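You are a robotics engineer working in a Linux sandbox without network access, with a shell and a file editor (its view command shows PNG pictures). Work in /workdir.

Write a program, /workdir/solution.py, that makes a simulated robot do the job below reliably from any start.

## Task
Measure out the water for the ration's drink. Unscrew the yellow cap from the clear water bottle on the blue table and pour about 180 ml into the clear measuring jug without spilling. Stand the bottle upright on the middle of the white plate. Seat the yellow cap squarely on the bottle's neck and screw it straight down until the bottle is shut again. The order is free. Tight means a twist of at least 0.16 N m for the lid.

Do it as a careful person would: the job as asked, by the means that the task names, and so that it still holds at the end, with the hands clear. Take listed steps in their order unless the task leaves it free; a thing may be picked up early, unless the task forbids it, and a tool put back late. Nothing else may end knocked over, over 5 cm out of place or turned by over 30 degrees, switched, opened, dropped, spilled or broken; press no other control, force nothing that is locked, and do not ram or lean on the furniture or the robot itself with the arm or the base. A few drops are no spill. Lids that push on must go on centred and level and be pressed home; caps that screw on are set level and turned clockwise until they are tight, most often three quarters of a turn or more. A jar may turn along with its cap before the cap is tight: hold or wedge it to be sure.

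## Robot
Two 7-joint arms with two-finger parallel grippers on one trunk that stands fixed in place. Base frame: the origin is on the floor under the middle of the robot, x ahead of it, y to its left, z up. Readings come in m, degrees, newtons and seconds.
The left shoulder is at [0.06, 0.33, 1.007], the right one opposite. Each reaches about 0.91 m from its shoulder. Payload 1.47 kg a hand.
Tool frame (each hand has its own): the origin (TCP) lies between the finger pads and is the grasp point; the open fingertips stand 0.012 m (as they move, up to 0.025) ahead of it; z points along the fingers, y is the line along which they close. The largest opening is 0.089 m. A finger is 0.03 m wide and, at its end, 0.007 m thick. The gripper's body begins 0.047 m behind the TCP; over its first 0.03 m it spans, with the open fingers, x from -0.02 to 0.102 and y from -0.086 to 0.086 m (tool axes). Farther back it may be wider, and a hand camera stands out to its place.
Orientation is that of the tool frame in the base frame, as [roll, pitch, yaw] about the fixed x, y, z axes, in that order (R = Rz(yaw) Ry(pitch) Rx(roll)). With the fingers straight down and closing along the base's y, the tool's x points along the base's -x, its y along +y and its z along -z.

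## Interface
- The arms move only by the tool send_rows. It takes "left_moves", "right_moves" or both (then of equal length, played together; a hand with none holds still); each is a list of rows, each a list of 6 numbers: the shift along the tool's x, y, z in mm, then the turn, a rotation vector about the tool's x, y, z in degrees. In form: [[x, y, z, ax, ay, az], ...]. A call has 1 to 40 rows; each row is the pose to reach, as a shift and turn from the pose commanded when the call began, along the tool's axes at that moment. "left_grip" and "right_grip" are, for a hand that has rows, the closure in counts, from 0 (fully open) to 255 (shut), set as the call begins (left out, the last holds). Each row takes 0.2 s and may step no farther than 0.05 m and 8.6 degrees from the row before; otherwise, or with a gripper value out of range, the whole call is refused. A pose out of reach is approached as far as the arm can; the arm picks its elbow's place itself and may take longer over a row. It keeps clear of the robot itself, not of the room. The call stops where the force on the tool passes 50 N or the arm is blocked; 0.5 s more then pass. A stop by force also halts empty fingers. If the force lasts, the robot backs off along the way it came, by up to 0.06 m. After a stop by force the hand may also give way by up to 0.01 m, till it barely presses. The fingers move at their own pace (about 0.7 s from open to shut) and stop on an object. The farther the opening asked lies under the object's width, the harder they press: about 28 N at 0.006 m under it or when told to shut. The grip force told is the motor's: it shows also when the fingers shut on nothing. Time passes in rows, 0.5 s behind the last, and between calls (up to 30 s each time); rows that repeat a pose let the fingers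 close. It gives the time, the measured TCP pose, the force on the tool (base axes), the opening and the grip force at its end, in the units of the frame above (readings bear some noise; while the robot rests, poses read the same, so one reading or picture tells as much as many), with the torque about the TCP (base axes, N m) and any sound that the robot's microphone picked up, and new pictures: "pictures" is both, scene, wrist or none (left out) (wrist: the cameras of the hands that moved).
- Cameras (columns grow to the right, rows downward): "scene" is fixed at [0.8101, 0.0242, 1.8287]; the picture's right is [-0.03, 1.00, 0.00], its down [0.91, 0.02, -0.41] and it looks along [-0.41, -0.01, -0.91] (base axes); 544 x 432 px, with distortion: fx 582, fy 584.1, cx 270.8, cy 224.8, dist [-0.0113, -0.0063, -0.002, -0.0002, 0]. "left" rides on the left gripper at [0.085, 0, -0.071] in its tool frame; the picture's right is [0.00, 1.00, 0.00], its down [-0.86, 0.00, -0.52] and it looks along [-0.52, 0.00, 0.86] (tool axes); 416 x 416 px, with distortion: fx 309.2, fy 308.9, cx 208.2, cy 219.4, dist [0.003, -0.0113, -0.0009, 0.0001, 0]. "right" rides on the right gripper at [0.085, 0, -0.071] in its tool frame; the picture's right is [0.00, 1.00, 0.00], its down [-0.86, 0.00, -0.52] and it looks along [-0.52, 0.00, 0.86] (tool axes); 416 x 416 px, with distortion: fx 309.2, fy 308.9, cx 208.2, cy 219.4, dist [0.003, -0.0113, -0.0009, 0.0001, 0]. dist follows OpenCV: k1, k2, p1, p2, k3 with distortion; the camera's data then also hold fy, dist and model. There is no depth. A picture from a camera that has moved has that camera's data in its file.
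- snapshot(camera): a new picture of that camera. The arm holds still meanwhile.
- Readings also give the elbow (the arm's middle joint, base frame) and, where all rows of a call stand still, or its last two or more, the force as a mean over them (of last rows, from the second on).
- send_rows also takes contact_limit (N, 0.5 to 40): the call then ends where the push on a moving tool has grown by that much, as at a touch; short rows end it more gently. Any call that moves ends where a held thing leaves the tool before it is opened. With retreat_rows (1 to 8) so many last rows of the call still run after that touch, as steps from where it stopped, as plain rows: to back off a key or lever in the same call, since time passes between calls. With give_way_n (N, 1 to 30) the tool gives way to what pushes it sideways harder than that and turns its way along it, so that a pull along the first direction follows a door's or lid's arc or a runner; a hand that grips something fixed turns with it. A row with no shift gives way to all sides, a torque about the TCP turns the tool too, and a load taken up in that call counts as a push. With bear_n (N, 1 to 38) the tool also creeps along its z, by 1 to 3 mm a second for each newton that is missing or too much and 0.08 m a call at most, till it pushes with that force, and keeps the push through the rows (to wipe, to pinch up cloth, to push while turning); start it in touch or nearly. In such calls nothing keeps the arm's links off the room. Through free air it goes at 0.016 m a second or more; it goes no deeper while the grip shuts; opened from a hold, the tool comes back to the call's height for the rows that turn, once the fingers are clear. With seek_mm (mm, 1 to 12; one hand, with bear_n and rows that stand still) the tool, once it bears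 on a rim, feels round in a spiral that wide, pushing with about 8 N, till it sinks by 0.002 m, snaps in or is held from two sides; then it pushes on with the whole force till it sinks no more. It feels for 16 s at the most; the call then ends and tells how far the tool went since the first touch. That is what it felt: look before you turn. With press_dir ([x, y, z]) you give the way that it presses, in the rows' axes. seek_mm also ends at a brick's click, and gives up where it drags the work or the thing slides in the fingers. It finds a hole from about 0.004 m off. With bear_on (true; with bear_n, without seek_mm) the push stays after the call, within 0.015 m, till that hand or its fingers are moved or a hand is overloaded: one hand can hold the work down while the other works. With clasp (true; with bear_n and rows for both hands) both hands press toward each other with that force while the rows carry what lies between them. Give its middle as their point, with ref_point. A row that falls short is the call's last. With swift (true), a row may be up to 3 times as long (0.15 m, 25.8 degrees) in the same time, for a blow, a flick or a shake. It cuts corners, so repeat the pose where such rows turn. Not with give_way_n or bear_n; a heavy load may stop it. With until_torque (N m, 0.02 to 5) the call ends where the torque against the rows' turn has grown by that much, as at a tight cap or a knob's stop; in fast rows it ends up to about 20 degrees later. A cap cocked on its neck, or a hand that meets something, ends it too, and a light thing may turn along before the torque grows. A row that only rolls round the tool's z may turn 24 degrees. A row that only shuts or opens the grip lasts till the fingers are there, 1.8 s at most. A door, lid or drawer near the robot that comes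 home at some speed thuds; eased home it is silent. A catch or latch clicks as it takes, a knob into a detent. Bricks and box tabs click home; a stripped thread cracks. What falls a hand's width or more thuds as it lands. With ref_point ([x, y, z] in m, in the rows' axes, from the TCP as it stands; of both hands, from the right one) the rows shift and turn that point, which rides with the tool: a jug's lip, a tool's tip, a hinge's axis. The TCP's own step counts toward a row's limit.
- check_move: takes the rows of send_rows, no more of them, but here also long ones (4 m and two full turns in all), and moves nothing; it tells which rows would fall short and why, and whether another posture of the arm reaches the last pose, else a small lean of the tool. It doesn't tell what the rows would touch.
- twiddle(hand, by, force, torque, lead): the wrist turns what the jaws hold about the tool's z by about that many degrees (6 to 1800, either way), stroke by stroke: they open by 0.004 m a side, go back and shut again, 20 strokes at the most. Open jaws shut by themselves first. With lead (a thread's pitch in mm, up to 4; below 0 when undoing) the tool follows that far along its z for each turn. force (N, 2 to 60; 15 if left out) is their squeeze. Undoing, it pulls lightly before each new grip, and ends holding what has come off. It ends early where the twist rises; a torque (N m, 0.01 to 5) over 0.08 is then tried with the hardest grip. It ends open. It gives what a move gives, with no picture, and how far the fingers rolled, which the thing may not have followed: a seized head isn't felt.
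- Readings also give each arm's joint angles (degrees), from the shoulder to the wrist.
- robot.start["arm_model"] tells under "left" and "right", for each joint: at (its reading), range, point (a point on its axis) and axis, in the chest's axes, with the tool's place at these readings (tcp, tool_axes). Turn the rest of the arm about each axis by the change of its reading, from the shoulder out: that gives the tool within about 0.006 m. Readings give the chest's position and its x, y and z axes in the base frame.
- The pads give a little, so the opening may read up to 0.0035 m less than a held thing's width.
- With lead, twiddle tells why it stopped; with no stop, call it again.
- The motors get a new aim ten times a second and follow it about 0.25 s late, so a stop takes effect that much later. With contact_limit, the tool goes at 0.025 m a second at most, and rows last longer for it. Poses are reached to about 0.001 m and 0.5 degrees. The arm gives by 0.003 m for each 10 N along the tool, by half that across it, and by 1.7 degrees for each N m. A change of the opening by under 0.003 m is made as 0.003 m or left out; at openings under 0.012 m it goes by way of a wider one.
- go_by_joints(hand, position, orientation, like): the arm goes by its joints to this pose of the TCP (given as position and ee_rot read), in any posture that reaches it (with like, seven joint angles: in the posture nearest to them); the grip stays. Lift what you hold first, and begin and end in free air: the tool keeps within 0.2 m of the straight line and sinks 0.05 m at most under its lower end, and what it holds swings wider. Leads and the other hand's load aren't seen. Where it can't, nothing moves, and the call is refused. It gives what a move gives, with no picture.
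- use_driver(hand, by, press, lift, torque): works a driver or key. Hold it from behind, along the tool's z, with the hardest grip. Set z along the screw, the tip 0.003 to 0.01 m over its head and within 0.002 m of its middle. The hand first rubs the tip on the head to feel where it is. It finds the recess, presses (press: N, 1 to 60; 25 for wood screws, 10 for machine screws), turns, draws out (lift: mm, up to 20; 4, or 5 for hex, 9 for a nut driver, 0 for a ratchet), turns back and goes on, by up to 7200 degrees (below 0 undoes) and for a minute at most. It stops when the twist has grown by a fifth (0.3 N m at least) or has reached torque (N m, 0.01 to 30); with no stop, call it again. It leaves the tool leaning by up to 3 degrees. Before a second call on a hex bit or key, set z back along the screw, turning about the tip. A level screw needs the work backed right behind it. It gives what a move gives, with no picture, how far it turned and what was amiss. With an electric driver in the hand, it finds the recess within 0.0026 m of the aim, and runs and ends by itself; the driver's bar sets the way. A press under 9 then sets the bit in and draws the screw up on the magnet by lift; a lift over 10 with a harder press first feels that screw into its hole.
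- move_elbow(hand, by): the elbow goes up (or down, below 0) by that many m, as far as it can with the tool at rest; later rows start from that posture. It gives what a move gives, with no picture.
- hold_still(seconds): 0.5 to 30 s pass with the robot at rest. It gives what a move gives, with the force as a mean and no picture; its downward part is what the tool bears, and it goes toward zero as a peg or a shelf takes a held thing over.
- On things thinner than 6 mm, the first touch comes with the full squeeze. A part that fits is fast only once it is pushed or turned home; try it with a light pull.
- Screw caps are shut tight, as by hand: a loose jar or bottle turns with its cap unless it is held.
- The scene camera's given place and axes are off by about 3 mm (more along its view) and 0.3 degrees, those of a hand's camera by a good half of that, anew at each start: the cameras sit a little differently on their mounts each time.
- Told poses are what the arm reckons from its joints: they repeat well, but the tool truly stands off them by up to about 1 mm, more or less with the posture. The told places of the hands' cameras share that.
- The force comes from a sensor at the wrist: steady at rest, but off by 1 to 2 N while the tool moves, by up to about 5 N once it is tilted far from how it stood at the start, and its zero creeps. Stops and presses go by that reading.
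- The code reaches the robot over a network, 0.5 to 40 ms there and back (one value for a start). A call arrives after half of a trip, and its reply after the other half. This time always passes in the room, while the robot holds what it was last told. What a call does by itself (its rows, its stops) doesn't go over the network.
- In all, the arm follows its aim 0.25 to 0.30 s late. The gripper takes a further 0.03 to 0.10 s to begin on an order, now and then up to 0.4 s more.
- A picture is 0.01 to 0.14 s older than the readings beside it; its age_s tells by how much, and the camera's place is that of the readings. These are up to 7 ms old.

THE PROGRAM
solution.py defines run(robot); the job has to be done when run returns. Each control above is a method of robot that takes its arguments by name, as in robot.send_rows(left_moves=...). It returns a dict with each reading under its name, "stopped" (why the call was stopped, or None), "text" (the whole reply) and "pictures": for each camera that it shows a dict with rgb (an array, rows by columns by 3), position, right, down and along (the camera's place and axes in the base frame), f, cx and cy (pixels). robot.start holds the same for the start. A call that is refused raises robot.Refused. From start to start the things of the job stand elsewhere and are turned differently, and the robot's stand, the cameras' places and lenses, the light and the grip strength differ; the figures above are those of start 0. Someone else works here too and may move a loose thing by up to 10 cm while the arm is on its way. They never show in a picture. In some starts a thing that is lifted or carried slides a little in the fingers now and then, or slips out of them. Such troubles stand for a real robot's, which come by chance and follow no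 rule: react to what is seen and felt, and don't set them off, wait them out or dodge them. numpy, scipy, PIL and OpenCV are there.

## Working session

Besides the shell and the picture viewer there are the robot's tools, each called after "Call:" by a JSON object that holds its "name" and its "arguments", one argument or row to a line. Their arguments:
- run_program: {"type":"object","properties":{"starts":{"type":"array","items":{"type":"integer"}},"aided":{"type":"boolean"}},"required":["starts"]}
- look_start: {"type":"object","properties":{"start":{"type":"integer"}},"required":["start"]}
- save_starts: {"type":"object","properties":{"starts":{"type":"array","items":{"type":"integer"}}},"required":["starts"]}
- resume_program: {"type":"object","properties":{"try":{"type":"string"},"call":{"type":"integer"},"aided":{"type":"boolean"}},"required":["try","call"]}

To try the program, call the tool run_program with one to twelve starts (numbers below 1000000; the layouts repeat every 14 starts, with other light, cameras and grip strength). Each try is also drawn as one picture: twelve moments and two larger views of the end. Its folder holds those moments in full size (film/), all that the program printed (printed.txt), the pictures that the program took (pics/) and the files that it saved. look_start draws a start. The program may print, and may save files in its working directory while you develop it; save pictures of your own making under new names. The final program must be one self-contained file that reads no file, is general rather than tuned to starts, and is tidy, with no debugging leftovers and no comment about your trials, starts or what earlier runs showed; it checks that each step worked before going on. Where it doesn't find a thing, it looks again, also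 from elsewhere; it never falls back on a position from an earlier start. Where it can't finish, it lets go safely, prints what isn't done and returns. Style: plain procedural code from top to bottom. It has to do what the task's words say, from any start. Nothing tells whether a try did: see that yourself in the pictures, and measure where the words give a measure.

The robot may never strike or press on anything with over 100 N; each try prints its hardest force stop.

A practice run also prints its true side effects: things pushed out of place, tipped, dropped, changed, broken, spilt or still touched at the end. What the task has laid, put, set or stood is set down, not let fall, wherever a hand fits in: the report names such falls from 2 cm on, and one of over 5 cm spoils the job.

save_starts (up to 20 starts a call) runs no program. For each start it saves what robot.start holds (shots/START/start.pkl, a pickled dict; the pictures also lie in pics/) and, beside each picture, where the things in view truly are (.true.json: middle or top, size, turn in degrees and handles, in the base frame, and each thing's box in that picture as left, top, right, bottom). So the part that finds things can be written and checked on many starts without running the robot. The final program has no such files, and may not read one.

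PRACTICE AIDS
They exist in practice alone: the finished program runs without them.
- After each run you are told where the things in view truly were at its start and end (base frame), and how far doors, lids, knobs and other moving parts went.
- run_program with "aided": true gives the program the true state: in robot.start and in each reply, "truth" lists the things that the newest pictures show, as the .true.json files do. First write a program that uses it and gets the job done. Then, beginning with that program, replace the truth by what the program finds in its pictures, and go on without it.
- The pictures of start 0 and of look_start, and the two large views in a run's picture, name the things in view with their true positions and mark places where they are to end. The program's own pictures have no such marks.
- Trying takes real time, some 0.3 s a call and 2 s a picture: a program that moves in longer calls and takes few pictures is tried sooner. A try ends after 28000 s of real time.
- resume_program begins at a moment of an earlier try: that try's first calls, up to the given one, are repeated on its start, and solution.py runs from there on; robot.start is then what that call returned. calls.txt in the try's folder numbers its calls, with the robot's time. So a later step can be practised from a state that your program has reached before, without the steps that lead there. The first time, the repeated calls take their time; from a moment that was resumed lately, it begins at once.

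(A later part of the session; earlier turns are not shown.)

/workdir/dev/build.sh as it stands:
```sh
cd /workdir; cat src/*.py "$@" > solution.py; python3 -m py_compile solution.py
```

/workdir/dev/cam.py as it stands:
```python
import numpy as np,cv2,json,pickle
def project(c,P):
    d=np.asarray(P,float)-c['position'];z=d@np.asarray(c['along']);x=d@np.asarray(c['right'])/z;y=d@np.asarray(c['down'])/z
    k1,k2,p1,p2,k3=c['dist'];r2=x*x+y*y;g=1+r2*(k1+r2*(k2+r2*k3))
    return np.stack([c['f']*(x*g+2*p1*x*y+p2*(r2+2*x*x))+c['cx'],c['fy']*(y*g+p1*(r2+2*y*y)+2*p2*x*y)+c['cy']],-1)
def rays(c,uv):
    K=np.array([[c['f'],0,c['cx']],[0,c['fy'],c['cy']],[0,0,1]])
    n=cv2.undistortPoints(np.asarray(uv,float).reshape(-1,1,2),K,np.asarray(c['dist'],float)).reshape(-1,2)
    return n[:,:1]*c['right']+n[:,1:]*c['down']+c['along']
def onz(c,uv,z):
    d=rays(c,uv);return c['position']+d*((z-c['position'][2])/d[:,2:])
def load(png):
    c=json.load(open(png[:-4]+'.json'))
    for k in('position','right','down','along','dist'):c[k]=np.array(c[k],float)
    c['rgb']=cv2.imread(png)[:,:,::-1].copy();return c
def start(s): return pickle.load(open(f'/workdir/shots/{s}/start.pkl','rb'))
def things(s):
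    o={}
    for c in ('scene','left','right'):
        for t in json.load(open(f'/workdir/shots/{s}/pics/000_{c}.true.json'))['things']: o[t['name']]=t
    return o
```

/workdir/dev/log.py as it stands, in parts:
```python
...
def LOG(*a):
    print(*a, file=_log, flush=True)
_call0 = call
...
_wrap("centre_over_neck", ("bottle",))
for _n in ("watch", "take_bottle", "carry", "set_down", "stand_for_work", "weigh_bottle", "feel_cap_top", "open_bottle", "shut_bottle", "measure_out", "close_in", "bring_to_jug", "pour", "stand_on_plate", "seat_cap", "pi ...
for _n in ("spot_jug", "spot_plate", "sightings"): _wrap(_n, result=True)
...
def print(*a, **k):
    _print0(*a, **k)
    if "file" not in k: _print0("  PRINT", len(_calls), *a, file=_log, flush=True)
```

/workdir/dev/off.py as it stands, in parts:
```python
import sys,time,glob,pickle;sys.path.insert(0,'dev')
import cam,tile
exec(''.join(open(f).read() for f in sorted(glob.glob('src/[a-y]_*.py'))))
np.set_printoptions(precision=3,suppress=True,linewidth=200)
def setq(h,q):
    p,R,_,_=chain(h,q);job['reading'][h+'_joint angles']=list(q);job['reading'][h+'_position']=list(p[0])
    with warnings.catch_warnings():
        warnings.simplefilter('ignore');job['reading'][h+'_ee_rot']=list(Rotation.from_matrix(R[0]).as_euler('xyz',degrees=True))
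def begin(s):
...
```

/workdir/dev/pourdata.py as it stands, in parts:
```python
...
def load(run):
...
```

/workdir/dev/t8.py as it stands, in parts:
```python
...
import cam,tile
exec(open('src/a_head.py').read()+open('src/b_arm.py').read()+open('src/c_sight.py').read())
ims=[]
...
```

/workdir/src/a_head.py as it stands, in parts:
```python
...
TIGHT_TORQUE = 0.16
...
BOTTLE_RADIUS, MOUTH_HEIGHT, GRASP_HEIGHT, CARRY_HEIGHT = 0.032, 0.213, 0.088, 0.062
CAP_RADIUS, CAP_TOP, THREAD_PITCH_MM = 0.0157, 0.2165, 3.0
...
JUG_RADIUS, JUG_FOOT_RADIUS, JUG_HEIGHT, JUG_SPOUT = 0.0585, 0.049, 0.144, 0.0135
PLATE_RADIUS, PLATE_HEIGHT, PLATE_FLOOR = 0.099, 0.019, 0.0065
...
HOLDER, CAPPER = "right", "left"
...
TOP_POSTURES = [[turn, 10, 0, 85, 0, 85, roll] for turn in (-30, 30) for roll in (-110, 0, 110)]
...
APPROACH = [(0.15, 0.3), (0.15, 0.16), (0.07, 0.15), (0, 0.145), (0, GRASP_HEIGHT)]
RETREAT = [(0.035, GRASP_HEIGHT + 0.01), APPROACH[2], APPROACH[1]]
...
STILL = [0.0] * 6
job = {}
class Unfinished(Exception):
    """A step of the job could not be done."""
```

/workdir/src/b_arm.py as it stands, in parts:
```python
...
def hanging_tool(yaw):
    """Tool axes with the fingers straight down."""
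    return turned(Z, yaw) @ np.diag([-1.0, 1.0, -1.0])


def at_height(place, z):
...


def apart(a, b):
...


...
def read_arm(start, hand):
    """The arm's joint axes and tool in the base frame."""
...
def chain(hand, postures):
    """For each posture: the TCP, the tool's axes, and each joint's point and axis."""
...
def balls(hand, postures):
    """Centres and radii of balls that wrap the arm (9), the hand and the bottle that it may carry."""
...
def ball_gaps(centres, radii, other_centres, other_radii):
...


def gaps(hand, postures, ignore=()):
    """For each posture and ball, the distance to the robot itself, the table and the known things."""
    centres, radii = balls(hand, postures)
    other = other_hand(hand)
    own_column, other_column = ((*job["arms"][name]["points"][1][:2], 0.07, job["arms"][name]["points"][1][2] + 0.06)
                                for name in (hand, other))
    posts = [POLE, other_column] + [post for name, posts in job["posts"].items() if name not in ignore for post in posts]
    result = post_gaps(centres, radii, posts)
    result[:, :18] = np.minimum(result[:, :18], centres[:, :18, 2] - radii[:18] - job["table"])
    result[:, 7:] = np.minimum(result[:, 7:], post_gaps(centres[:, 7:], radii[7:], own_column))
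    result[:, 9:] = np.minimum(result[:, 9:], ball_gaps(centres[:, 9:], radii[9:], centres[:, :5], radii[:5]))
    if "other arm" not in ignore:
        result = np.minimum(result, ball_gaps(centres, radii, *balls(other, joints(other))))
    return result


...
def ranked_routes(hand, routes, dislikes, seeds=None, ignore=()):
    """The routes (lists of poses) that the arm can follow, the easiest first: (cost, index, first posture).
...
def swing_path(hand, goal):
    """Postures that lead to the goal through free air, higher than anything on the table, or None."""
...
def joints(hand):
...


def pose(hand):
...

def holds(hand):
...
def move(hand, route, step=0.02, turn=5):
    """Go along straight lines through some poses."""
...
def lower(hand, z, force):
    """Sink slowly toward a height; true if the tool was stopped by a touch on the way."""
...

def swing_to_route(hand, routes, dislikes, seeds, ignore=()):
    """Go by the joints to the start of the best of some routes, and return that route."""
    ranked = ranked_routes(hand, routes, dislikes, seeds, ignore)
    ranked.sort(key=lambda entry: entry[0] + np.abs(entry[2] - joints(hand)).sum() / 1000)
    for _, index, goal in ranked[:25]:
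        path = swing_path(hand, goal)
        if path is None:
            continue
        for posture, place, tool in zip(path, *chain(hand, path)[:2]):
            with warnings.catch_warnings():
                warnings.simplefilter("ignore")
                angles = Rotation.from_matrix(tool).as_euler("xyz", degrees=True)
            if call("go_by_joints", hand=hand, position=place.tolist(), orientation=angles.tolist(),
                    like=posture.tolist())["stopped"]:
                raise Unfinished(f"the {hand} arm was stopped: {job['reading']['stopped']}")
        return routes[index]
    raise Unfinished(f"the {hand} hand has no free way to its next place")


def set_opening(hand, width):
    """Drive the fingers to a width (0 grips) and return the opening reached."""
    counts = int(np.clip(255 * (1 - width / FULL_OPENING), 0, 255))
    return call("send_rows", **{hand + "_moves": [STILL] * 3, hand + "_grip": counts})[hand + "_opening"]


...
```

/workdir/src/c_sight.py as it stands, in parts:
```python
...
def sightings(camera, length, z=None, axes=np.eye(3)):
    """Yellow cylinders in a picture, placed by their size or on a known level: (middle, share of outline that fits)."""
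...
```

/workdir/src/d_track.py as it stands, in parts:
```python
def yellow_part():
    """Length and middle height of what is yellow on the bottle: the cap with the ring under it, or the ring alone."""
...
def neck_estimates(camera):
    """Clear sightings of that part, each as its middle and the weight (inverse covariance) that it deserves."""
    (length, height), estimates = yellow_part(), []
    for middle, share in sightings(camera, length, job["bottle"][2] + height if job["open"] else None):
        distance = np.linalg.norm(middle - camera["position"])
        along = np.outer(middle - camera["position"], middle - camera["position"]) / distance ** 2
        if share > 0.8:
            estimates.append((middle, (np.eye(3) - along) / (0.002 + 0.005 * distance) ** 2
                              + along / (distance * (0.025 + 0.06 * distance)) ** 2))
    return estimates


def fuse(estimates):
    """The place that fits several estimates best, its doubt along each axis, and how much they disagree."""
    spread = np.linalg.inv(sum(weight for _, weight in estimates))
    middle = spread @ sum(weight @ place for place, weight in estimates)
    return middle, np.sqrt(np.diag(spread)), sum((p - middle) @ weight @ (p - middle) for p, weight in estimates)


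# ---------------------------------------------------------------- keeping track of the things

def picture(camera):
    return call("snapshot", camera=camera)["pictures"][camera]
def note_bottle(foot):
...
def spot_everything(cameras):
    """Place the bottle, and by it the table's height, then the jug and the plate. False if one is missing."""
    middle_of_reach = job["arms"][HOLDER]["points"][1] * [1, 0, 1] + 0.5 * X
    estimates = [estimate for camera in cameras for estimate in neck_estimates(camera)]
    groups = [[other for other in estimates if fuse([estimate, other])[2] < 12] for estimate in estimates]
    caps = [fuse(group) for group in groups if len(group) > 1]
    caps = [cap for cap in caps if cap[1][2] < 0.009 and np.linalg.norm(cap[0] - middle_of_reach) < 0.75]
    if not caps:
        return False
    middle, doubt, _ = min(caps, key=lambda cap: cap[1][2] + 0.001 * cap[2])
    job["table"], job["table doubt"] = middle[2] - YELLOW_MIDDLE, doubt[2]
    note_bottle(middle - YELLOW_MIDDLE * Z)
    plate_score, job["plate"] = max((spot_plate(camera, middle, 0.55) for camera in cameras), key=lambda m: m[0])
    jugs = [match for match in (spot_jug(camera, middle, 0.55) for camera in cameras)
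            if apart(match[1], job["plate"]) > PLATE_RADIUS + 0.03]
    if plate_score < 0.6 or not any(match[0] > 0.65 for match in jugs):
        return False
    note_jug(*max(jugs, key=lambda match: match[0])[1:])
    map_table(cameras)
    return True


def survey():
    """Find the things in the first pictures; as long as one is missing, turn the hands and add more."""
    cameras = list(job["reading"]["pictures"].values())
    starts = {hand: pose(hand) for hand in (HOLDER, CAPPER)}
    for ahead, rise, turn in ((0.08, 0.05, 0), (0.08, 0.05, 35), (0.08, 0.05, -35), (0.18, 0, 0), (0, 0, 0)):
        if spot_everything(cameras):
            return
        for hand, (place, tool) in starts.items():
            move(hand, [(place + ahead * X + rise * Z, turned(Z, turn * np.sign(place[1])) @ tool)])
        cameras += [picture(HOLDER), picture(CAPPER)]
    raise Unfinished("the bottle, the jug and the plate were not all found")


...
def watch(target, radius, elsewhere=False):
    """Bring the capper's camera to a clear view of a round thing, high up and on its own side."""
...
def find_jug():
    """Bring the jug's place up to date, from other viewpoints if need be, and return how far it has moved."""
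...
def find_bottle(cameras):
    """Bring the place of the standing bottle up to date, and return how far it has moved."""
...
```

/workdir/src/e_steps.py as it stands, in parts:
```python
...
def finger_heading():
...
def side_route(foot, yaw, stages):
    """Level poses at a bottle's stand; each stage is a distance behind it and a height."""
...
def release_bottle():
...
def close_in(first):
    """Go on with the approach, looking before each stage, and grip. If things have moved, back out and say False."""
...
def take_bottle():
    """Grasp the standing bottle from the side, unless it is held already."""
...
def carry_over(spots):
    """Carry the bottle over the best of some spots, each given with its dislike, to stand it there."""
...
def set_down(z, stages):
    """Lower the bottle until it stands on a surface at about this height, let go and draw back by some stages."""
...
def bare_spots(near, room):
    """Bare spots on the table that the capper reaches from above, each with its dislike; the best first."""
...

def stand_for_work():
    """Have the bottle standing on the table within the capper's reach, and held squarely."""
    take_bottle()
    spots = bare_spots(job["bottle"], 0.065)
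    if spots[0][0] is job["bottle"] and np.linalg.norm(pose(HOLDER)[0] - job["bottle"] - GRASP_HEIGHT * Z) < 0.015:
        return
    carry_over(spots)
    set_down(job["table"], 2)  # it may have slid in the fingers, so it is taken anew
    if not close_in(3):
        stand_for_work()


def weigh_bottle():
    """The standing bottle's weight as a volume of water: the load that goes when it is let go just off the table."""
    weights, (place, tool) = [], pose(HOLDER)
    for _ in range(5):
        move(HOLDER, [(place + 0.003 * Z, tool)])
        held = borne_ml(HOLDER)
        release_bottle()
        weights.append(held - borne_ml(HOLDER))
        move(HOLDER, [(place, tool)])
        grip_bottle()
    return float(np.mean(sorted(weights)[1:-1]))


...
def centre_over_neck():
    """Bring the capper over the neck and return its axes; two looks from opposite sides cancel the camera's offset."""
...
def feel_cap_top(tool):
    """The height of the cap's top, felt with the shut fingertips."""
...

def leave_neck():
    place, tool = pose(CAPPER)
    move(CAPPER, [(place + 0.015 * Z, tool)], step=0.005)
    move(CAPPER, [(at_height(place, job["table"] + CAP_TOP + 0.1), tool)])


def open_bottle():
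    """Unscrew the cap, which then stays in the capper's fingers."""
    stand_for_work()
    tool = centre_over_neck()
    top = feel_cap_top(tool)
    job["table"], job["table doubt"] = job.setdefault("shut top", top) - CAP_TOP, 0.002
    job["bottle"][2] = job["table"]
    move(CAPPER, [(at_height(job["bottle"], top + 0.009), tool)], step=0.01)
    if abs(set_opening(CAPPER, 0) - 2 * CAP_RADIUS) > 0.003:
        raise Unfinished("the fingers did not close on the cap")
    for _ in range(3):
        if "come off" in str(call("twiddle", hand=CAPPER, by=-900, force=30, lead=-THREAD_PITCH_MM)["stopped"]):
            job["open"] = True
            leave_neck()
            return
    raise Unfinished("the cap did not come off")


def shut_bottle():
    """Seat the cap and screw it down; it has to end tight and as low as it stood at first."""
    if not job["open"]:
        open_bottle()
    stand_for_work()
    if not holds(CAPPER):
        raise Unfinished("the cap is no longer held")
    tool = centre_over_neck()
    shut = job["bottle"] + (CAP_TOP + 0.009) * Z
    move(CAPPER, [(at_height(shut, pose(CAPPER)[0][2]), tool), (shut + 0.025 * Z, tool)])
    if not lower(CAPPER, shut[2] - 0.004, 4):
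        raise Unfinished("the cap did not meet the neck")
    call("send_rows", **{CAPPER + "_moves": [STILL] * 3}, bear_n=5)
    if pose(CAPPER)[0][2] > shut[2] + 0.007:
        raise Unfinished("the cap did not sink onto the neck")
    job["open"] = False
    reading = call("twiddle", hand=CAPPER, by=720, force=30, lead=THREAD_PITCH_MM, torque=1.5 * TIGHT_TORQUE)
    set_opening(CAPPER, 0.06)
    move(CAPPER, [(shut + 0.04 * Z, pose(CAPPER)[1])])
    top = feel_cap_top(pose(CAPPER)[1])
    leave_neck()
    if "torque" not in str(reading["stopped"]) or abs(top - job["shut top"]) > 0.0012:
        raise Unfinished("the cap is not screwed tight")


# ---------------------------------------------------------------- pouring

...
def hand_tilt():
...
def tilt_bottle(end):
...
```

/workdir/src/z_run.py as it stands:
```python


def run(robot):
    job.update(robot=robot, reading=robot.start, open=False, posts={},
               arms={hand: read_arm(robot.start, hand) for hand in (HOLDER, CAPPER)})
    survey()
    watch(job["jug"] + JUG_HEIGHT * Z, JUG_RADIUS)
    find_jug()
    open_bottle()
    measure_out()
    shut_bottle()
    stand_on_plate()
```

```bash
cd /workdir && grep -n "^def " src/c_sight.py src/d_track.py | cut -c1-70 | tr '\n' ' '; echo; grep -v "^find_jug\|^take_b\|^stand_for" runs/027_start6/log.txt | cut -c1-190; echo -----;  grep -v "^find_jug\|^take_b\|^stand_for" runs/027_start10/log.txt | cut -c1-190 | tail -42
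```

```text
src/c_sight.py:5:def project(camera, points): src/c_sight.py:16:def ray(camera, pixel): src/c_sight.py:23:def grid(middle, reach, cell): src/c_sight.py:28:def level_view(camera, cells, z): src/c_sight.py:36:def slopes(values): src/c_sight.py:40:def edge_field(camera, cells, z): src/c_sight.py:49:def outline_fit(field, outline, cell, power): src/c_sight.py:60:def circle(radius, bulge=0.0): src/c_sight.py:66:def peak(scores, cells): src/c_sight.py:71:def spot_jug(camera, middle, reach): src/c_sight.py:84:def spot_plate(camera, middle, reach): src/c_sight.py:93:def yellow_patches(camera): src/c_sight.py:104:def silhouette(camera, middle, length, axes): src/c_sight.py:111:def sightings(camera, length, z=None, axes=np.eye(3 src/d_track.py:3:def yellow_part(): src/d_track.py:8:def neck_estimates(camera): src/d_track.py:20:def fuse(estimates): src/d_track.py:29:def picture(camera): src/d_track.py:33:def note_bottle(foot): src/d_track.py:38:def note_jug(foot, handle): src/d_track.py:44:def map_table(cameras): src/d_track.py:68:def spot_everything(cameras): src/d_track.py:90:def survey(): src/d_track.py:103:def hidden_share(eye, points, hand): src/d_track.py:111:def watch(target, radius, elsewhere=False): src/d_track.py:125:def find_jug(): src/d_track.py:138:def find_plate(cameras): src/d_track.py:150:def find_bottle(cameras): src/d_track.py:167:def find_mouth(): 
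    ~ true water bottle at [ 402. -421.  856.    0.] call 3
    ~ true lid at [ 402. -421.  960.    0.] call 3
survey 0 bottle err [ 1.6 -1.8  1.1] jug err [-1.3 -0.1  1.1] plate err [ 4.6 -7.8  1.1] 1.00 1.00 - 1.00 1.00 - 1.00 - 0.88 0.63 0.49 0.65 0.48 0.72 0.47 0.79 0.45 0.84
watch 4-6 t 8.0 
find_bottle 21 bottle err [-0.3  3.  -1.1] 1.00 -
find_bottle 25 bottle err [-1.6  0.2 -1.8] 1.00 -
find_bottle 29 bottle err [ 0.8  3.4 -2.4] 1.00
find_bottle 31 bottle err [ 2.   4.4 -2.7] 0.96
close_in 21-34 t 33.3 True L [  45   -4    2   91   -7   82 -148] R [-119   58   58  142   38   56 -147]
carry 34-35 t 38.4  L [  45   -4    2   91   -7   82 -148] R [-110   51   76  159   41   55 -143]
   call 37 send_rows right t 48.8 STOP stopped in row 6 (right hand): touch  [0.3428, -0.2019, 0.8353] [0.3, 0.6, 1.3] [-0.27, -0.05, 0.0] 0.0588 None
set_down 35-39 t 52.6 
    ~ true water bottle at [ 342. -206.  856.    0.] call 40
    ~ true lid at [ 342. -206.  960.    0.] call 40
find_bottle 39 bottle err [-0.5  3.3 -2.4] 0.98
find_bottle 41 bottle err [-0.1  4.4 -2.8] 0.90
close_in 39-44 t 57.1 True L [  45   -4    2   91   -7   82 -148] R [ -96   57   60  155   37   51 -151]
    ~ true water bottle inhand [21.  1. -4.  0.] call 48
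centre_over_neck 44 bottle err [ 0.   0.7 -2.8] 0.90 0.92
   call 53 send_rows left t 72.9 STOP stopped in row 12 (left hand): touch  [0.3421, -0.2053, 0.9909] [-0.3, -0.5, 0.6] [0.04, -0.01, 0.0] 0.0 None
feel_cap_top 50-55 t 75.1 0.9659
   call 58 twiddle left t 107.7 STOP it has come off its thread and is still held  [0.3422, -0.2055, 0.9831] [0.6, -0.2, 0.0] [0.02, 0.09, 0.0] 0.0312 -311.0
open_bottle 7-60 t 110.5  L [ 73  29 -17  63   8  89 158] R [ -96   57   59  155   37   51 -151]
weigh_bottle 60-90 t 142.4 271.4917
watch 90-92 t 144.9 
    ~ true water bottle inhand [21. -0.  0. -0.] call 93
    ~ true lid inhand [ 0. -0. 14.  0.] call 93
carry 93-94 t 152.6  L [ 45  -1 -16  87   9  85 134] R [-74  88  86 163 -34  -6 -58]
    ~ true water bottle inhand [ 9. -0. -3.  4.] call 95
    ~ true water bottle inhand [ 9.  0. -3.  0.] call 97
find_mouth 98 from jug [-24.  -3.  -8.] -
bring_to_jug 90-98 t 157.5 
pour 98-126 t 188.7 275.3393
carry 126-127 t 194.2  L [ 45  -1 -16  87   9  85 134] R [-127   97   63  161  -26   48  -92]
   call 128 send_rows right t 201.2 STOP stopped in row 32 (right hand): touch  [0.3413, -0.2052, 0.8545] [0.7, 1.5, 1.6] [-0.28, 0.0, 0.06] 0.0588 None
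set_down 127-130 t 205.0 
    ~ true water bottle at [ 341. -201.  856.    0.] call 131
find_bottle 130 bottle err [-1.  -1.8 -0.6] 0.48/1.00
find_bottle 132 bottle err [-0.1  1.7 -0.6] 0.42/0.42/1.00
close_in 130-135 t 209.6 True L [ 45  -1 -16  87   9  85 134] R [-123   96   53  157  -29   45 -101]
weigh_bottle 135-165 t 241.6 106.3541
  PRINT 165 By the bottle's weight, the jug holds 169 ml.
measure_out 60-165 t 241.6 
    ~ true water bottle inhand [19. -0.  2.  0.] call 169
centre_over_neck 165 bottle err [ 0.9  0.4 -0.6] 1.00 1.00/0.56
   call 173 send_rows left t 257.6 STOP stopped in row 19 (left hand): touch  [0.3421, -0.1972, 0.977] [0.5, -0.7, 0.2] [0.16, 0.09, 0.01] 0.0312 None
   call 175 twiddle left t 285.5 STOP the twist at the wrist rose to the torque asked for  [0.3414, -0.1972, 0.9742] [0.8, -0.2, -0.4] [0.03, 0.13, 0.01] 0.0472 250.0
   call 180 send_rows left t 293.5 STOP stopped in row 13 (left hand): touch  [0.342, -0.1968, 0.9909] [0.6, -0.6, 0.6] [0.05, 0.11, 0.01] 0.0 None
feel_cap_top 177-182 t 295.8 0.9659
shut_bottle 165-184 t 298.0 
watch 184-188 t 302.6 
    ~ true lid at [ 341. -197.  960.    0.] call 189
find_plate 188 plate err [ 0.6 -1.8 -0.6] 0.88
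carry 189-190 t 310.9  L [  40   27   64   50  -34   87 -167] R [-151   96   80  118   -8   70  -96]
    ~ true lid at [ 321. -672. 1025.    0.] call 191
find_plate 190 plate err [ 0.6 -1.8 -0.6] 0.85
   call 193 send_rows right t 320.5 STOP stopped in row 3 (right hand): touch  [0.3196, -0.6715, 0.8456] [0.1, 1.3, 1.4] [-0.18, 0.08, -0.2] 0.0588 None
set_down 191-195 t 325.9 
    ~ true water bottle at [ 320. -670.  863.    0.] call 196
    ~ true lid at [ 320. -670.  966.    0.] call 196
find_bottle 195 bottle err [-5.  -1.6 -0.4] 1.00
find_plate 196 plate err [ 2.6  4.2 -0.6] 0.79
stand_on_plate 184-197 t 325.9 
  PRINT 197 calls 197 time 325.9
-----
centre_over_neck 147 bottle err [ 0.7 -0.2 -0.5] 1.00 1.00
   call 155 send_rows left t 234.1 STOP stopped in row 20 (left hand): touch  [0.5745, 0.0892, 0.9755] [-1.0, 0.4, 0.6] [0.07, -0.02, 0.0] 0.0307 None
   call 157 twiddle left t 262.1 STOP the twist at the wrist rose to the torque asked for  [0.5743, 0.0885, 0.9732] [-0.3, -0.2, -0.3] [0.04, -0.03, 0.0] 0.0461 228.0
   call 162 send_rows left t 270.4 STOP stopped in row 13 (left hand): touch  [0.575, 0.0889, 0.9908] [-0.2, -0.1, 0.7] [0.03, -0.04, 0.0] 0.0 None
feel_cap_top 159-164 t 272.9 0.9658
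shut_bottle 147-166 t 275.2 
Traceback (most recent call last):
  File "solution.py", line 1036, in run
    try: _run0(robot)
         ~~~~~^^^^^^^
  File "solution.py", line 976, in run
    stand_on_plate()
    ~~~~~~~~~~~~~~^^
  File "solution.py", line 1017, in g
    out = f(*a, **k)
  File "solution.py", line 949, in stand_on_plate
    watch(job["plate"] + PLATE_HEIGHT * Z, PLATE_RADIUS)
    ~~~~~^^^^^^^^^^^^^^^^^^^^^^^^^^^^^^^^^^^^^^^^^^^^^^^
  File "solution.py", line 1017, in g
    out = f(*a, **k)
  File "solution.py", line 575, in watch
    swing_to_route(CAPPER, routes, dislikes, TOP_POSTURES)
    ~~~~~~~~~~~~~~^^^^^^^^^^^^^^^^^^^^^^^^^^^^^^^^^^^^^^^^
  File "solution.py", line 305, in swing_to_route
    if call("go_by_joints", hand=hand, position=place.tolist(), orientation=angles.tolist(),
       ~~~~^^^^^^^^^^^^^^^^^^^^^^^^^^^^^^^^^^^^^^^^^^^^^^^^^^^^^^^^^^^^^^^^^^^^^^^^^^^^^^^^^
  File "solution.py", line 987, in call
    r = _call0(control, **k)
  File "solution.py", line 250, in call
    reply = getattr(job["robot"], control)(**arguments)
Refused: it found no way there; nothing moved

  PRINT 167 FAILED Refused('it found no way there; nothing moved') call 167
    ~ true lid at [574.  88. 960.   0.] call 168
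  PRINT 170 calls 170 time 276.5
```

```bash
cd /workdir && grep  "~ true\|!!\|find_mouth\|find_plate\|STOP" runs/027_start11/log.txt runs/027_start4/log.txt| cut -c1-190; python3 dev/t19.py '011_*' '026_start9' '027_start[61]*' 2>&1 | grep "runs/02" | cut -c1-220
```

```text
runs/027_start11/log.txt:    ~ true water bottle at [518.  -5. 856.   0.] call 3
runs/027_start11/log.txt:    ~ true lid at [518.  -5. 960.   0.] call 3
runs/027_start11/log.txt:    ~ true water bottle inhand [16. -1.  3.  0.] call 28
runs/027_start11/log.txt:   call 33 send_rows left t 36.4 STOP stopped in row 14 (left hand): touch  [0.5206, -0.0039, 0.9908] [-0.4, 0.2, 0.9] [0.0, -0.01, 0.0] 0.0 None
runs/027_start11/log.txt:   call 38 twiddle left t 71.2 STOP it has come off its thread and is still held  [0.5205, -0.0035, 0.9834] [-0.1, 0.0, 0.1] [-0.04, -0.01, -0.02] 0.0313 -311.0
runs/027_start11/log.txt:    ~ true lid inhand [ 0.  0. 15. -0.] call 73
runs/027_start11/log.txt:find_mouth 79 from jug [-21.  -3.   3.] -
runs/027_start11/log.txt:   call 108 send_rows right t 174.1 STOP stopped in row 40 (right hand): touch  [0.5209, -0.0033, 0.8403] [0.6, 0.8, -0.1] [-0.01, 0.08, 0.17] 0.0605 None
runs/027_start11/log.txt:    ~ true water bottle at [520.   0. 856.   0.] call 111
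runs/027_start11/log.txt:    ~ true water bottle inhand [20. -0.  0. -0.] call 155
runs/027_start11/log.txt:   call 159 send_rows left t 235.9 STOP stopped in row 19 (left hand): touch  [0.5195, 0.0025, 0.978] [-0.4, -0.2, 0.5] [0.0, 0.08, 0.01] 0.0313 None
runs/027_start11/log.txt:   call 161 twiddle left t 271.5 STOP the twist at the wrist rose to the torque asked for  [0.5191, 0.0029, 0.9761] [-0.4, 0.1, 0.0] [-0.02, -0.07, 0.0] 0.0472 263.0
runs/027_start11/log.txt:   call 166 send_rows left t 280.4 STOP stopped in row 13 (left hand): touch  [0.5199, 0.002, 0.9913] [-0.3, 0.4, 0.6] [-0.05, -0.04, 0.0] 0.0 None
runs/027_start11/log.txt:    ~ true lid at [519.   3. 960.   0.] call 177
runs/027_start11/log.txt:find_plate 176 plate err [-0.8  3.1 -0.7] 0.59
runs/027_start11/log.txt:    ~ true lid at [ 665. -209. 1028.    1.] call 179
runs/027_start11/log.txt:find_plate 178 plate err [-2.8  3.1 -0.7] 0.85
runs/027_start11/log.txt:   call 181 send_rows right t 308.0 STOP stopped in row 4 (right hand): touch  [0.6636, -0.2101, 0.8434] [-0.1, 0.6, -0.3] [0.05, -0.07, -0.08] 0.0587 None
runs/027_start11/log.txt:    ~ true water bottle at [ 663. -210.  863.    0.] call 184
runs/027_start11/log.txt:    ~ true lid at [ 663. -210.  966.    0.] call 184
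runs/027_start11/log.txt:find_plate 184 plate err [ 1.2 -0.9 -0.7] 0.71
runs/027_start4/log.txt:    ~ true water bottle at [590.  45. 856.   0.] call 3
runs/027_start4/log.txt:    ~ true lid at [590.  45. 960.   0.] call 3
runs/027_start4/log.txt:    ~ true water bottle inhand [16.  0.  2.  0.] call 32
runs/027_start4/log.txt:   call 37 send_rows left t 41.6 STOP stopped in row 15 (left hand): touch  [0.5875, 0.0464, 0.9904] [-0.3, 0.6, 0.4] [-0.04, 0.01, 0.0] 0.0 None
runs/027_start4/log.txt:   call 42 twiddle left t 77.1 STOP it has come off its thread and is still held  [0.5896, 0.0467, 0.983] [-0.1, 0.2, -0.4] [-0.02, -0.02, 0.0] 0.0312 -301.0
runs/027_start4/log.txt:    ~ true water bottle inhand [17. -0.  8.  0.] call 79
runs/027_start4/log.txt:    ~ true lid inhand [ 1.  0. 15. -0.] call 79
runs/027_start4/log.txt:    ~ true water bottle inhand [13. -0.  7. -0.] call 84
runs/027_start4/log.txt:find_mouth 85 from jug [-21.  -3.   7.] -
runs/027_start4/log.txt:   call 114 send_rows right t 179.2 STOP stopped in row 39 (right hand): touch  [0.5882, 0.0456, 0.8444] [0.3, 0.1, 0.6] [-0.07, 0.06, 0.01] 0.0589 None
runs/027_start4/log.txt:    ~ true water bottle at [592.  53. 856.   0.] call 117
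runs/026_start9 W0 273 lean 0.12 poured 187 weigh res [ 29.  -6.  -1.   4. -12.  11. -12.  -1. -10.  -2.]
runs/027_start10 W0 275 lean 0.08 poured 179 weigh res [ -2.   3.  -5.  -9.  10. -10. -17. -12.  25.   3.]
runs/027_start11 W0 280 lean -0.14 poured 182 weigh res [ 34.   9. -14. -16. -19.  -2.  -5.  20.  -7.  -1.]
runs/027_start6 W0 255 lean -0.17 poured 175 weigh res [-10.   3.  25. -24. -10.   5.   7.   1.   7.  -9.]
```

```bash
cd /workdir && tail -8 runs/027_start10/calls.txt | cut -c1-400; python3 - <<'E'
import pickle
c=pickle.load(open('runs/027_start10/calls.pkl','rb'))
r=c[165][2]
for k in r:
    if 'truth' not in k: print(k,r[k])
E
grep "L \[" runs/027_start10/log.txt
```

```text
163 271.1 s send_rows
164 272.9 s send_rows
165 274.1 s send_rows
166 275.2 s send_rows
167 276.5 s go_by_joints
168 276.5 s snapshot
169 276.6 s snapshot
170 276.6 s snapshot
stopped None
time_s 275.2
left_position [0.5742, 0.0888, 1.065]
left_ee_rot [-179.7, 0.0, -120.0]
left_contact_force [-0.3, -0.1, -0.1]
left_moment [0.03, -0.04, 0.0]
left_opening 0.06
left_finger_force 0.1
left_joint angles [7.2, 19.5, 23.1, 77.4, -7.6, 84.3, -90.2]
left_elbow [0.2, 0.2921, 1.267]
right_position [0.5734, 0.084, 0.838]
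right_ee_rot [-133.8, -89.7, 22.7]
right_contact_force [0.3, 1.2, 1.0]
right_moment [-0.09, -0.01, -0.02]
right_opening 0.0589
right_finger_force 26.3
right_joint angles [58.2, 48.6, -34.7, 116.2, 148.4, 86.4, -147.7]
right_elbow [0.2161, -0.1339, 1.168]
left joints allow a turn about the tool's z of [90.0, -270.0]
chest position [-0.0, 0.0001, 1.0071]
chest axes [[1.0, 0.0, 0.0], [0.0, 1.0, 0.0], [0.0, 0.0, 1.0]]
close_in 12-26 t 23.4 True L [  16  -10  -24   89   -3  101 -144] R [  54   53  -36  110  138   94 -145]
open_bottle 5-42 t 78.3  L [ 40  19 -18  78   6  84 162] R [  53   53  -36  110  138   94 -145]
carry 75-77 t 124.1  L [ 11 -10 -20  90  -5 100 126] R [  88   38  -30   90  144   50 -135]
carry 108-109 t 168.4  L [ 11 -10 -20  90  -5 100 126] R [  63   40  -40  120  145   82 -144]
close_in 112-117 t 185.4 True L [ 11 -10 -20  90  -5 100 126] R [  59   49  -35  116  149   87 -147]
```

View /workdir/runs/027_start10/film.png

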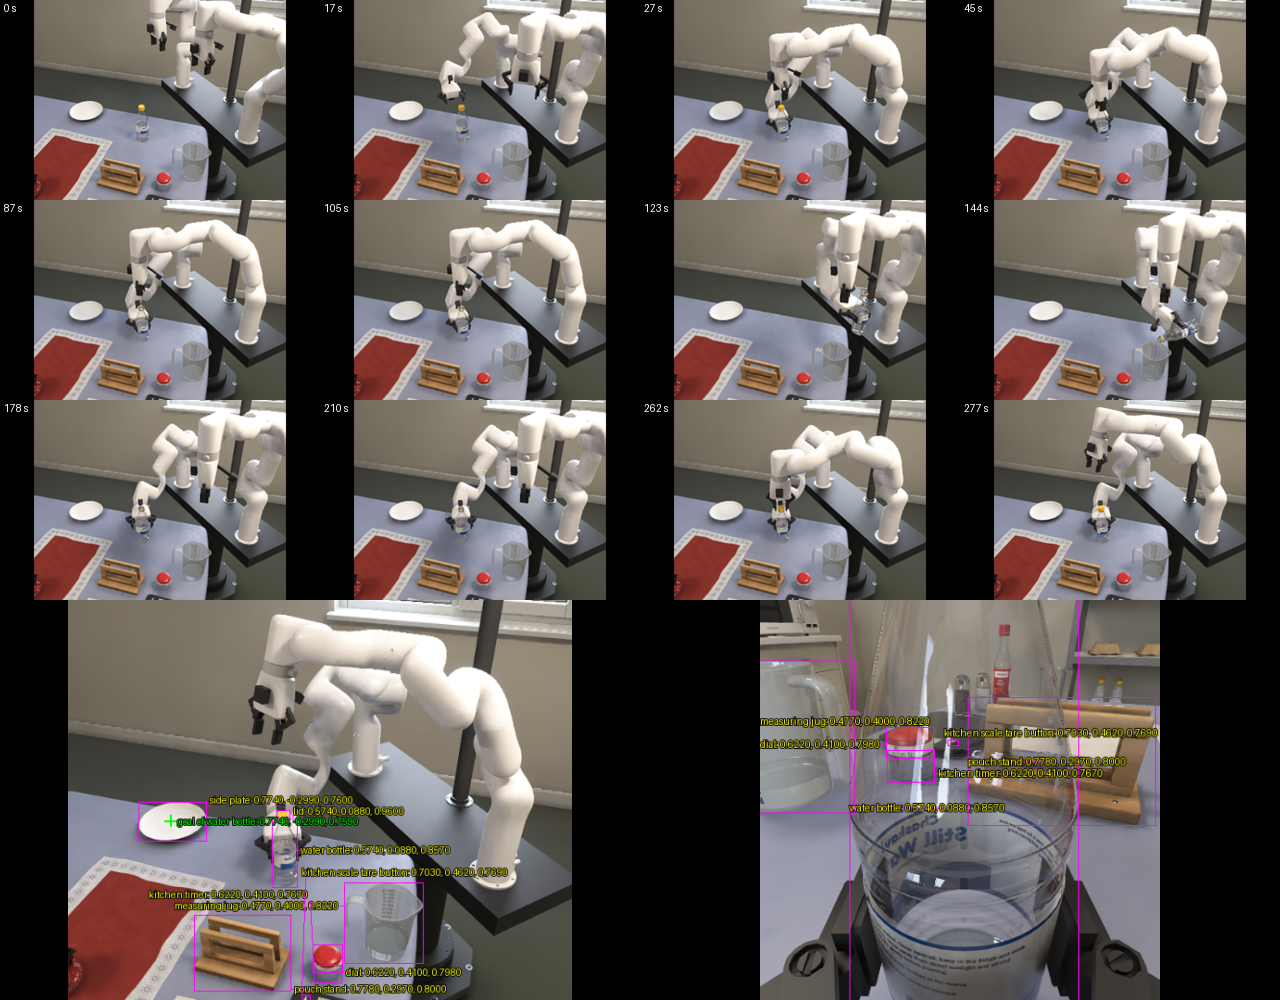

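```bash
cd /workdir && cat > dev/t23.py <<'E'
exec(open('dev/off.py').read())
st=begin(10)
cams=[cam.load(f) for f in sorted(glob.glob('runs/027_start10/pics/*.png'))[:5]]
print(spot_everything(cams))
c=pickle.load(open('runs/027_start10/calls.pkl','rb'))
job['reading'].update(c[165][2]);job['posts'].pop('bottle');job['bottle']=np.array([0.574,0.088,0.75]);job['table']=0.7495
print(c[166][1],c[166][2]['left_joint angles'])
def call(control,**k):
    print(control,{a:np.round(b,3) for a,b in k.items() if a!='hand'},gaps('left',np.array([k['like']])).min());return dict(stopped=None)
watch(job["plate"] + PLATE_HEIGHT * Z, PLATE_RADIUS)
print(job['arms']['left']['range'])
E
python3 dev/t23.py
```

```text
True
{'hand': 'left', 'position': [0.5410508313983635, -0.057848265338403926, 1.1196214330751704], 'orientation': [-174.74930109624677, 12.992483854898573, -157.27645481294888], 'like': [29.318091960937913, 22.807271933436077, 18.886108802880088, 66.28914021588072, -17.500166504751963, 82.48335886783235, -110.7995505693716]} [29.0, 22.9, 19.4, 66.3, -18.0, 82.5, -110.6]
go_by_joints {'position': array([ 0.542, -0.06 ,  1.118]), 'orientation': array([-174.757,   12.976, -157.298]), 'like': array([  29.516,   23.33 ,   18.912,   65.744,  -17.674,   82.563, -110.684])} 0.08700409431812983
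go_by_joints {'position': array([ 0.451, -0.203,  1.182]), 'orientation': array([180.,  28., 165.]), 'like': array([  51.831,   27.159,   14.725,   54.088,  -27.749,   80.826, -131.167])} 0.03676162533149768
[[-175.  175.]
 [-116.  118.]
 [-175.  175.]
 [  -3.  181.]
 [-175.  175.]
 [ -95.  178.]
 [-175.  175.]]
```

```bash
cd /workdir && cat > dev/ed.py <<'E'
def sub(f,a,b):
    f='src/'+f;s=open(f).read();assert s.count(a)==1,(f,a,s.count(a));open(f,'w').write(s.replace(a,b))
def span(f,a,b,new):
    f='src/'+f;s=open(f).read();i=s.index(a);j=s.index(b,i+1) if b else len(s);open(f,'w').write(s[:i]+new+s[j:])
E
python3 - <<'E'
exec(open('dev/ed.py').read())
sub('d_track.py','''    (length, height), estimates = yellow_part(), []
    for middle, share in sightings(camera, length, job["bottle"][2] + height if job["open"] else None):
''','''    (length, height), estimates = yellow_part(), []
    ring_from_above = job["open"] and camera["position"][2] > job["bottle"][2] + height + 0.12
    for middle, share in sightings(camera, length, job["bottle"][2] + height if ring_from_above else None):
''')
sub('d_track.py','''    return middle, np.sqrt(np.diag(spread)), sum((p - middle) @ weight @ (p - middle) for p, weight in estimates)
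''','''    return middle, np.sqrt(np.diag(spread)), sum((p - middle) @ weight @ (p - middle) for p, weight in estimates)


def agreeing_groups(estimates):
    return [[other for other in estimates if fuse([estimate, other])[2] < 12] for estimate in estimates]
''')
sub('d_track.py','''    groups = [[other for other in estimates if fuse([estimate, other])[2] < 12] for estimate in estimates]
    caps = [fuse(group) for group in groups if len(group) > 1]
''','''    caps = [fuse(group) for group in agreeing_groups(estimates) if len(group) > 1]
''')
span('d_track.py','def find_bottle','def find_mouth','''def find_bottle(cameras):
    """Bring the place of the standing bottle up to date, and return how far it has moved."""
    height, estimates = yellow_part()[1], []
    expected = job["bottle"] + height * Z, np.diag(np.array([0.04, 0.04, job["table doubt"]]) ** -2)
    for attempt, camera in enumerate(cameras + [CAPPER] * 4):
        if attempt > len(cameras):
            watch(expected[0], 0.1, elsewhere=True)
        estimates += [estimate for estimate in neck_estimates(picture(camera)) if fuse([expected, estimate])[2] < 16]
        places = [fuse([expected] + group) for group in agreeing_groups(estimates)]
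        places = [place for place in places if place[1].max() < 0.008]
        if places and attempt >= len(cameras) - 1:
            middle = min(places, key=lambda place: place[1].max() + 0.0003 * place[2])[0]
            moved = apart(middle, job["bottle"])
            note_bottle(middle - height * Z)
            return moved
    raise Unfinished("the bottle is no longer seen standing")


''')
span('e_steps.py','def stand_for_work','def weigh_bottle','''def stand_for_work():
    """Have the bottle standing on the table within the capper's reach, and held squarely."""
    for _ in range(3):
        take_bottle()
        spots = bare_spots(job["bottle"], 0.065)
        if spots[0][0] is job["bottle"] and np.linalg.norm(pose(HOLDER)[0] - job["bottle"] - GRASP_HEIGHT * Z) < 0.015:
            return
        carry_over(spots)
        set_down(job["table"], 2)  # it may have slid in the fingers, so it is taken anew
        if close_in(3):
            return
    raise Unfinished("the bottle did not stay where it was set down")


''')
span('e_steps.py','def shut_bottle','# ---------------------------------------------------------------- pouring','''def seat_cap():
    """Set the held cap on the neck and take it anew, as it may have slid in the fingers."""
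    tool = centre_over_neck()
    seated = at_height(job["bottle"], job["shut top"] + 0.0125)
    move(CAPPER, [(at_height(seated, pose(CAPPER)[0][2]), tool), (seated + 0.022 * Z, tool)])
    if not lower(CAPPER, seated[2] - 0.014, 4):
        raise Unfinished("the cap did not meet the neck")
    call("send_rows", **{CAPPER + "_moves": [STILL] * 3}, bear_n=5)
    if pose(CAPPER)[0][2] > seated[2] + 0.0035:
        call("send_rows", **{CAPPER + "_moves": [STILL] * 3}, bear_n=8, seek_mm=6)
    if pose(CAPPER)[0][2] > seated[2] + 0.0035:
        raise Unfinished("the cap did not sink onto the neck")
    job["open"] = False
    set_opening(CAPPER, 0.042)
    move(CAPPER, [(at_height(pose(CAPPER)[0], seated[2]), tool)])
    grip_cap()
    call("send_rows", **{CAPPER + "_moves": [STILL] * 3}, bear_n=5)


def shut_bottle():
    """Seat the cap and screw it down; it has to end tight and as low as it stood at first."""
    if not job["open"]:
        open_bottle()
    stand_for_work()
    if not holds(CAPPER):
        raise Unfinished("the cap is no longer held")
    seat_cap()
    reading = call("twiddle", hand=CAPPER, by=720, force=30, lead=THREAD_PITCH_MM, torque=1.5 * TIGHT_TORQUE)
    set_opening(CAPPER, 0.06)
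    place, tool = pose(CAPPER)
    move(CAPPER, [(place + 0.04 * Z, tool)])
    top = feel_cap_top(tool)
    leave_neck()
    if "torque" not in str(reading["stopped"]) or abs(top - job["shut top"]) > 0.0012:
        raise Unfinished("the cap is not screwed tight")


''')
sub('e_steps.py','''    if abs(set_opening(CAPPER, 0) - 2 * CAP_RADIUS) > 0.003:
        raise Unfinished("the fingers did not close on the cap")
    for _ in range(3):''','''    grip_cap()
    for _ in range(3):''')
sub('e_steps.py','''def leave_neck():''','''def grip_cap():
    if abs(set_opening(CAPPER, 0) - 2 * CAP_RADIUS) > 0.003:
        raise Unfinished("the fingers did not close on the cap")


def leave_neck():''')
open('src/z_run.py','w').write('''

# ---------------------------------------------------------------- the whole job

def recover():
    """After a mishap: right the bottle, and draw back the capper and, if it is empty, the holder."""
    if "table" not in job:
        return
    if abs(pose(HOLDER)[1][2, 2]) < 0.2 and hand_tilt() > 5 and "aim" in job:
        tilt_bottle(0)
    if pose(CAPPER)[0][2] < job["table"] + CAP_TOP + 0.07:
        if not (job["open"] and holds(CAPPER)):
            set_opening(CAPPER, 0.06)
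        leave_neck()
    place = pose(HOLDER)[0]
    if not holds(HOLDER) and hand_tilt() < 5 and place[2] < job["table"] + APPROACH[0][1] - 0.01:
        if "bottle" not in job["posts"]:
            job["bottle"] = at_height(place, job["table"])
        release_bottle()
        stages = [(back, max(height, place[2] - job["table"])) for back, height in RETREAT[1:] + APPROACH[:1]]
        move(HOLDER, side_route(at_height(place, job["table"]), finger_heading(), stages), step=0.012)
        find_bottle([HOLDER])


def put_bottle_down():
    if holds(HOLDER):
        carry_over(bare_spots(job["bottle"], 0.065))
        set_down(job["table"], len(RETREAT))


def put_cap_down():
    if holds(CAPPER):
        spots = [(spot, dislike) for spot, dislike in bare_spots(job["bottle"] + 0.12 * Y, 0.04)]
        routes = [[(spot + height * Z, hanging_tool(0)) for height in (0.31, 0.04)] for spot, _ in spots]
        move(CAPPER, swing_to_route(CAPPER, routes, [dislike for _, dislike in spots], TOP_POSTURES))
        if lower(CAPPER, job["table"] + 0.01, 3):
            set_opening(CAPPER, 0.06)
        leave_neck()


def succeeds(*actions):
    try:
        for action in actions:
            action()
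    except (Unfinished, job["robot"].Refused) as trouble:
        print(f"Trouble: {trouble}.")
        return False
    return True


def run(robot):
    job.clear()
    job.update(robot=robot, reading=robot.start, open=False, posts={},
               arms={hand: read_arm(robot.start, hand) for hand in (HOLDER, CAPPER)})
    steps = [(survey, "finding the things"), (open_bottle, "opening the bottle"), (measure_out, "pouring the water"),
             (shut_bottle, "screwing the cap on"), (stand_on_plate, "standing the bottle on the plate")]
    for index, (step, _) in enumerate(steps):
        if not (succeeds(step) or succeeds(recover, step) or succeeds(recover, step)):
            for action in (recover, put_bottle_down, put_cap_down):
                succeeds(action)
            print("Not done: " + ", ".join(name for _, name in steps[index:]) + ".")
            return
    print("The water is measured out, and the shut bottle stands on the plate.")
''')
sub('d_track.py','''        if spot_everything(cameras):
            return
''','''        if spot_everything(cameras):
            watch(job["jug"] + JUG_HEIGHT * Z, JUG_RADIUS)
            find_jug()
            return
''')
span('b_arm.py','def swing_to_route','def set_opening','''def swing(hand, path):
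    """Go through some postures; false where the robot knows no way to the next."""
    for posture, place, tool in zip(path, *chain(hand, path)[:2]):
        with warnings.catch_warnings():
            warnings.simplefilter("ignore")
            angles = Rotation.from_matrix(tool).as_euler("xyz", degrees=True)
        try:
            reading = call("go_by_joints", hand=hand, position=place.tolist(), orientation=angles.tolist(),
                           like=posture.tolist())
        except job["robot"].Refused:
            return False
        if reading["stopped"]:
            raise Unfinished(f"the {hand} arm was stopped: {reading['stopped']}")
    return True


def swing_to_route(hand, routes, dislikes, seeds, ignore=()):
    """Go by the joints to the start of the best of some routes, and return that route."""
    ranked = ranked_routes(hand, routes, dislikes, seeds, ignore)
    ranked.sort(key=lambda entry: entry[0] + np.abs(entry[2] - joints(hand)).sum() / 1000)
    for _, index, goal in ranked[:40]:
        path = swing_path(hand, goal)
        if path is not None and swing(hand, path):
            return routes[index]
    raise Unfinished(f"the {hand} hand has no free way to its next place")


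''')
sub('b_arm.py','''        result = np.minimum(result, ball_gaps(centres, radii, *balls(other, joints(other))))
''','''        result = np.minimum(result, ball_gaps(centres, radii, *balls(other, joints(other))) - 0.02 * (radii > 0.055))
''')
s=open('dev/log.py').read().replace('"seat_cap", "pick_up_cap"','"seat_cap", "pick_up_cap", "recover"').replace('''    r = _call0(control, **k)
''','''    try: r = _call0(control, **k)
    except job["robot"].Refused as e:
        LOG("   !! REFUSED", len(_calls), control, k.get("hand"), np.round(k.get("like", [])), e); raise
''');open('dev/log.py','w').write(s)
E
sh dev/build.sh dev/log.py; tail -5 dev/log.py; sed -i 's/^def call(control,\*\*k):/job["robot"]=type("R",(),dict(Refused=KeyError))\ndef call(control,**k):/' dev/t23.py; python3 dev/t23.py | head -8
```

```text
        _pk.dump(_calls, open("calls.pkl", "wb")); print("calls", len(_calls), "time", job["reading"].get("time_s"))
_print0 = print
def print(*a, **k):
    _print0(*a, **k)
    if "file" not in k: _print0("  PRINT", len(_calls), *a, file=_log, flush=True)
True
{'hand': 'left', 'position': [0.5410508313983635, -0.057848265338403926, 1.1196214330751704], 'orientation': [-174.74930109624677, 12.992483854898573, -157.27645481294888], 'like': [29.318091960937913, 22.807271933436077, 18.886108802880088, 66.28914021588072, -17.500166504751963, 82.48335886783235, -110.7995505693716]} [29.0, 22.9, 19.4, 66.3, -18.0, 82.5, -110.6]
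go_by_joints {'position': array([ 0.542, -0.06 ,  1.118]), 'orientation': array([-174.757,   12.976, -157.298]), 'like': array([  29.516,   23.33 ,   18.912,   65.744,  -17.674,   82.563, -110.684])} 0.08700409431812983
go_by_joints {'position': array([ 0.451, -0.203,  1.182]), 'orientation': array([180.,  28., 165.]), 'like': array([  51.831,   27.159,   14.725,   54.088,  -27.749,   80.826, -131.167])} 0.03676162533149768
[[-175.  175.]
 [-116.  118.]
 [-175.  175.]
 [  -3.  181.]
```

```bash
cd /workdir && python3 - <<'E'
exec(open('dev/ed.py').read())
sub('b_arm.py','''        result = np.minimum(result, ball_gaps(centres, radii, *balls(other, joints(other))) - 0.02 * (radii > 0.055))
''','''        other_centres, other_radii = balls(other, joints(other))
        other_radii[:9] += 0.025
        result = np.minimum(result, ball_gaps(centres, radii, other_centres, other_radii))
''')
E
sh dev/build.sh dev/log.py; python3 dev/t23.py | head -6
```

```text
True
{'hand': 'left', 'position': [0.5410508313983635, -0.057848265338403926, 1.1196214330751704], 'orientation': [-174.74930109624677, 12.992483854898573, -157.27645481294888], 'like': [29.318091960937913, 22.807271933436077, 18.886108802880088, 66.28914021588072, -17.500166504751963, 82.48335886783235, -110.7995505693716]} [29.0, 22.9, 19.4, 66.3, -18.0, 82.5, -110.6]
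go_by_joints {'position': array([0.569, 0.084, 1.087]), 'orientation': array([-177.736,   -2.221,  -98.509]), 'like': array([  5.344,  17.185,  24.912,  77.807,  -5.903,  83.638, -68.86 ])} 0.11081681427312863
go_by_joints {'position': array([0.564, 0.079, 1.108]), 'orientation': array([-177.592,   -5.483,  -77.078]), 'like': array([  3.488,  14.87 ,  26.724,  78.213,  -4.206,  82.976, -47.519])} 0.13038529066249574
go_by_joints {'position': array([0.558, 0.074, 1.129]), 'orientation': array([-179.579,   -8.692,  -55.555]), 'like': array([  1.633,  12.554,  28.536,  78.62 ,  -2.509,  82.314, -26.179])} 0.14796966223634297
go_by_joints {'position': array([0.551, 0.068, 1.149]), 'orientation': array([176.491, -10.762, -33.814]), 'like': array([-0.223, 10.239, 30.347, 79.026, -0.813, 81.652, -4.839])} 0.16459255228875883
```

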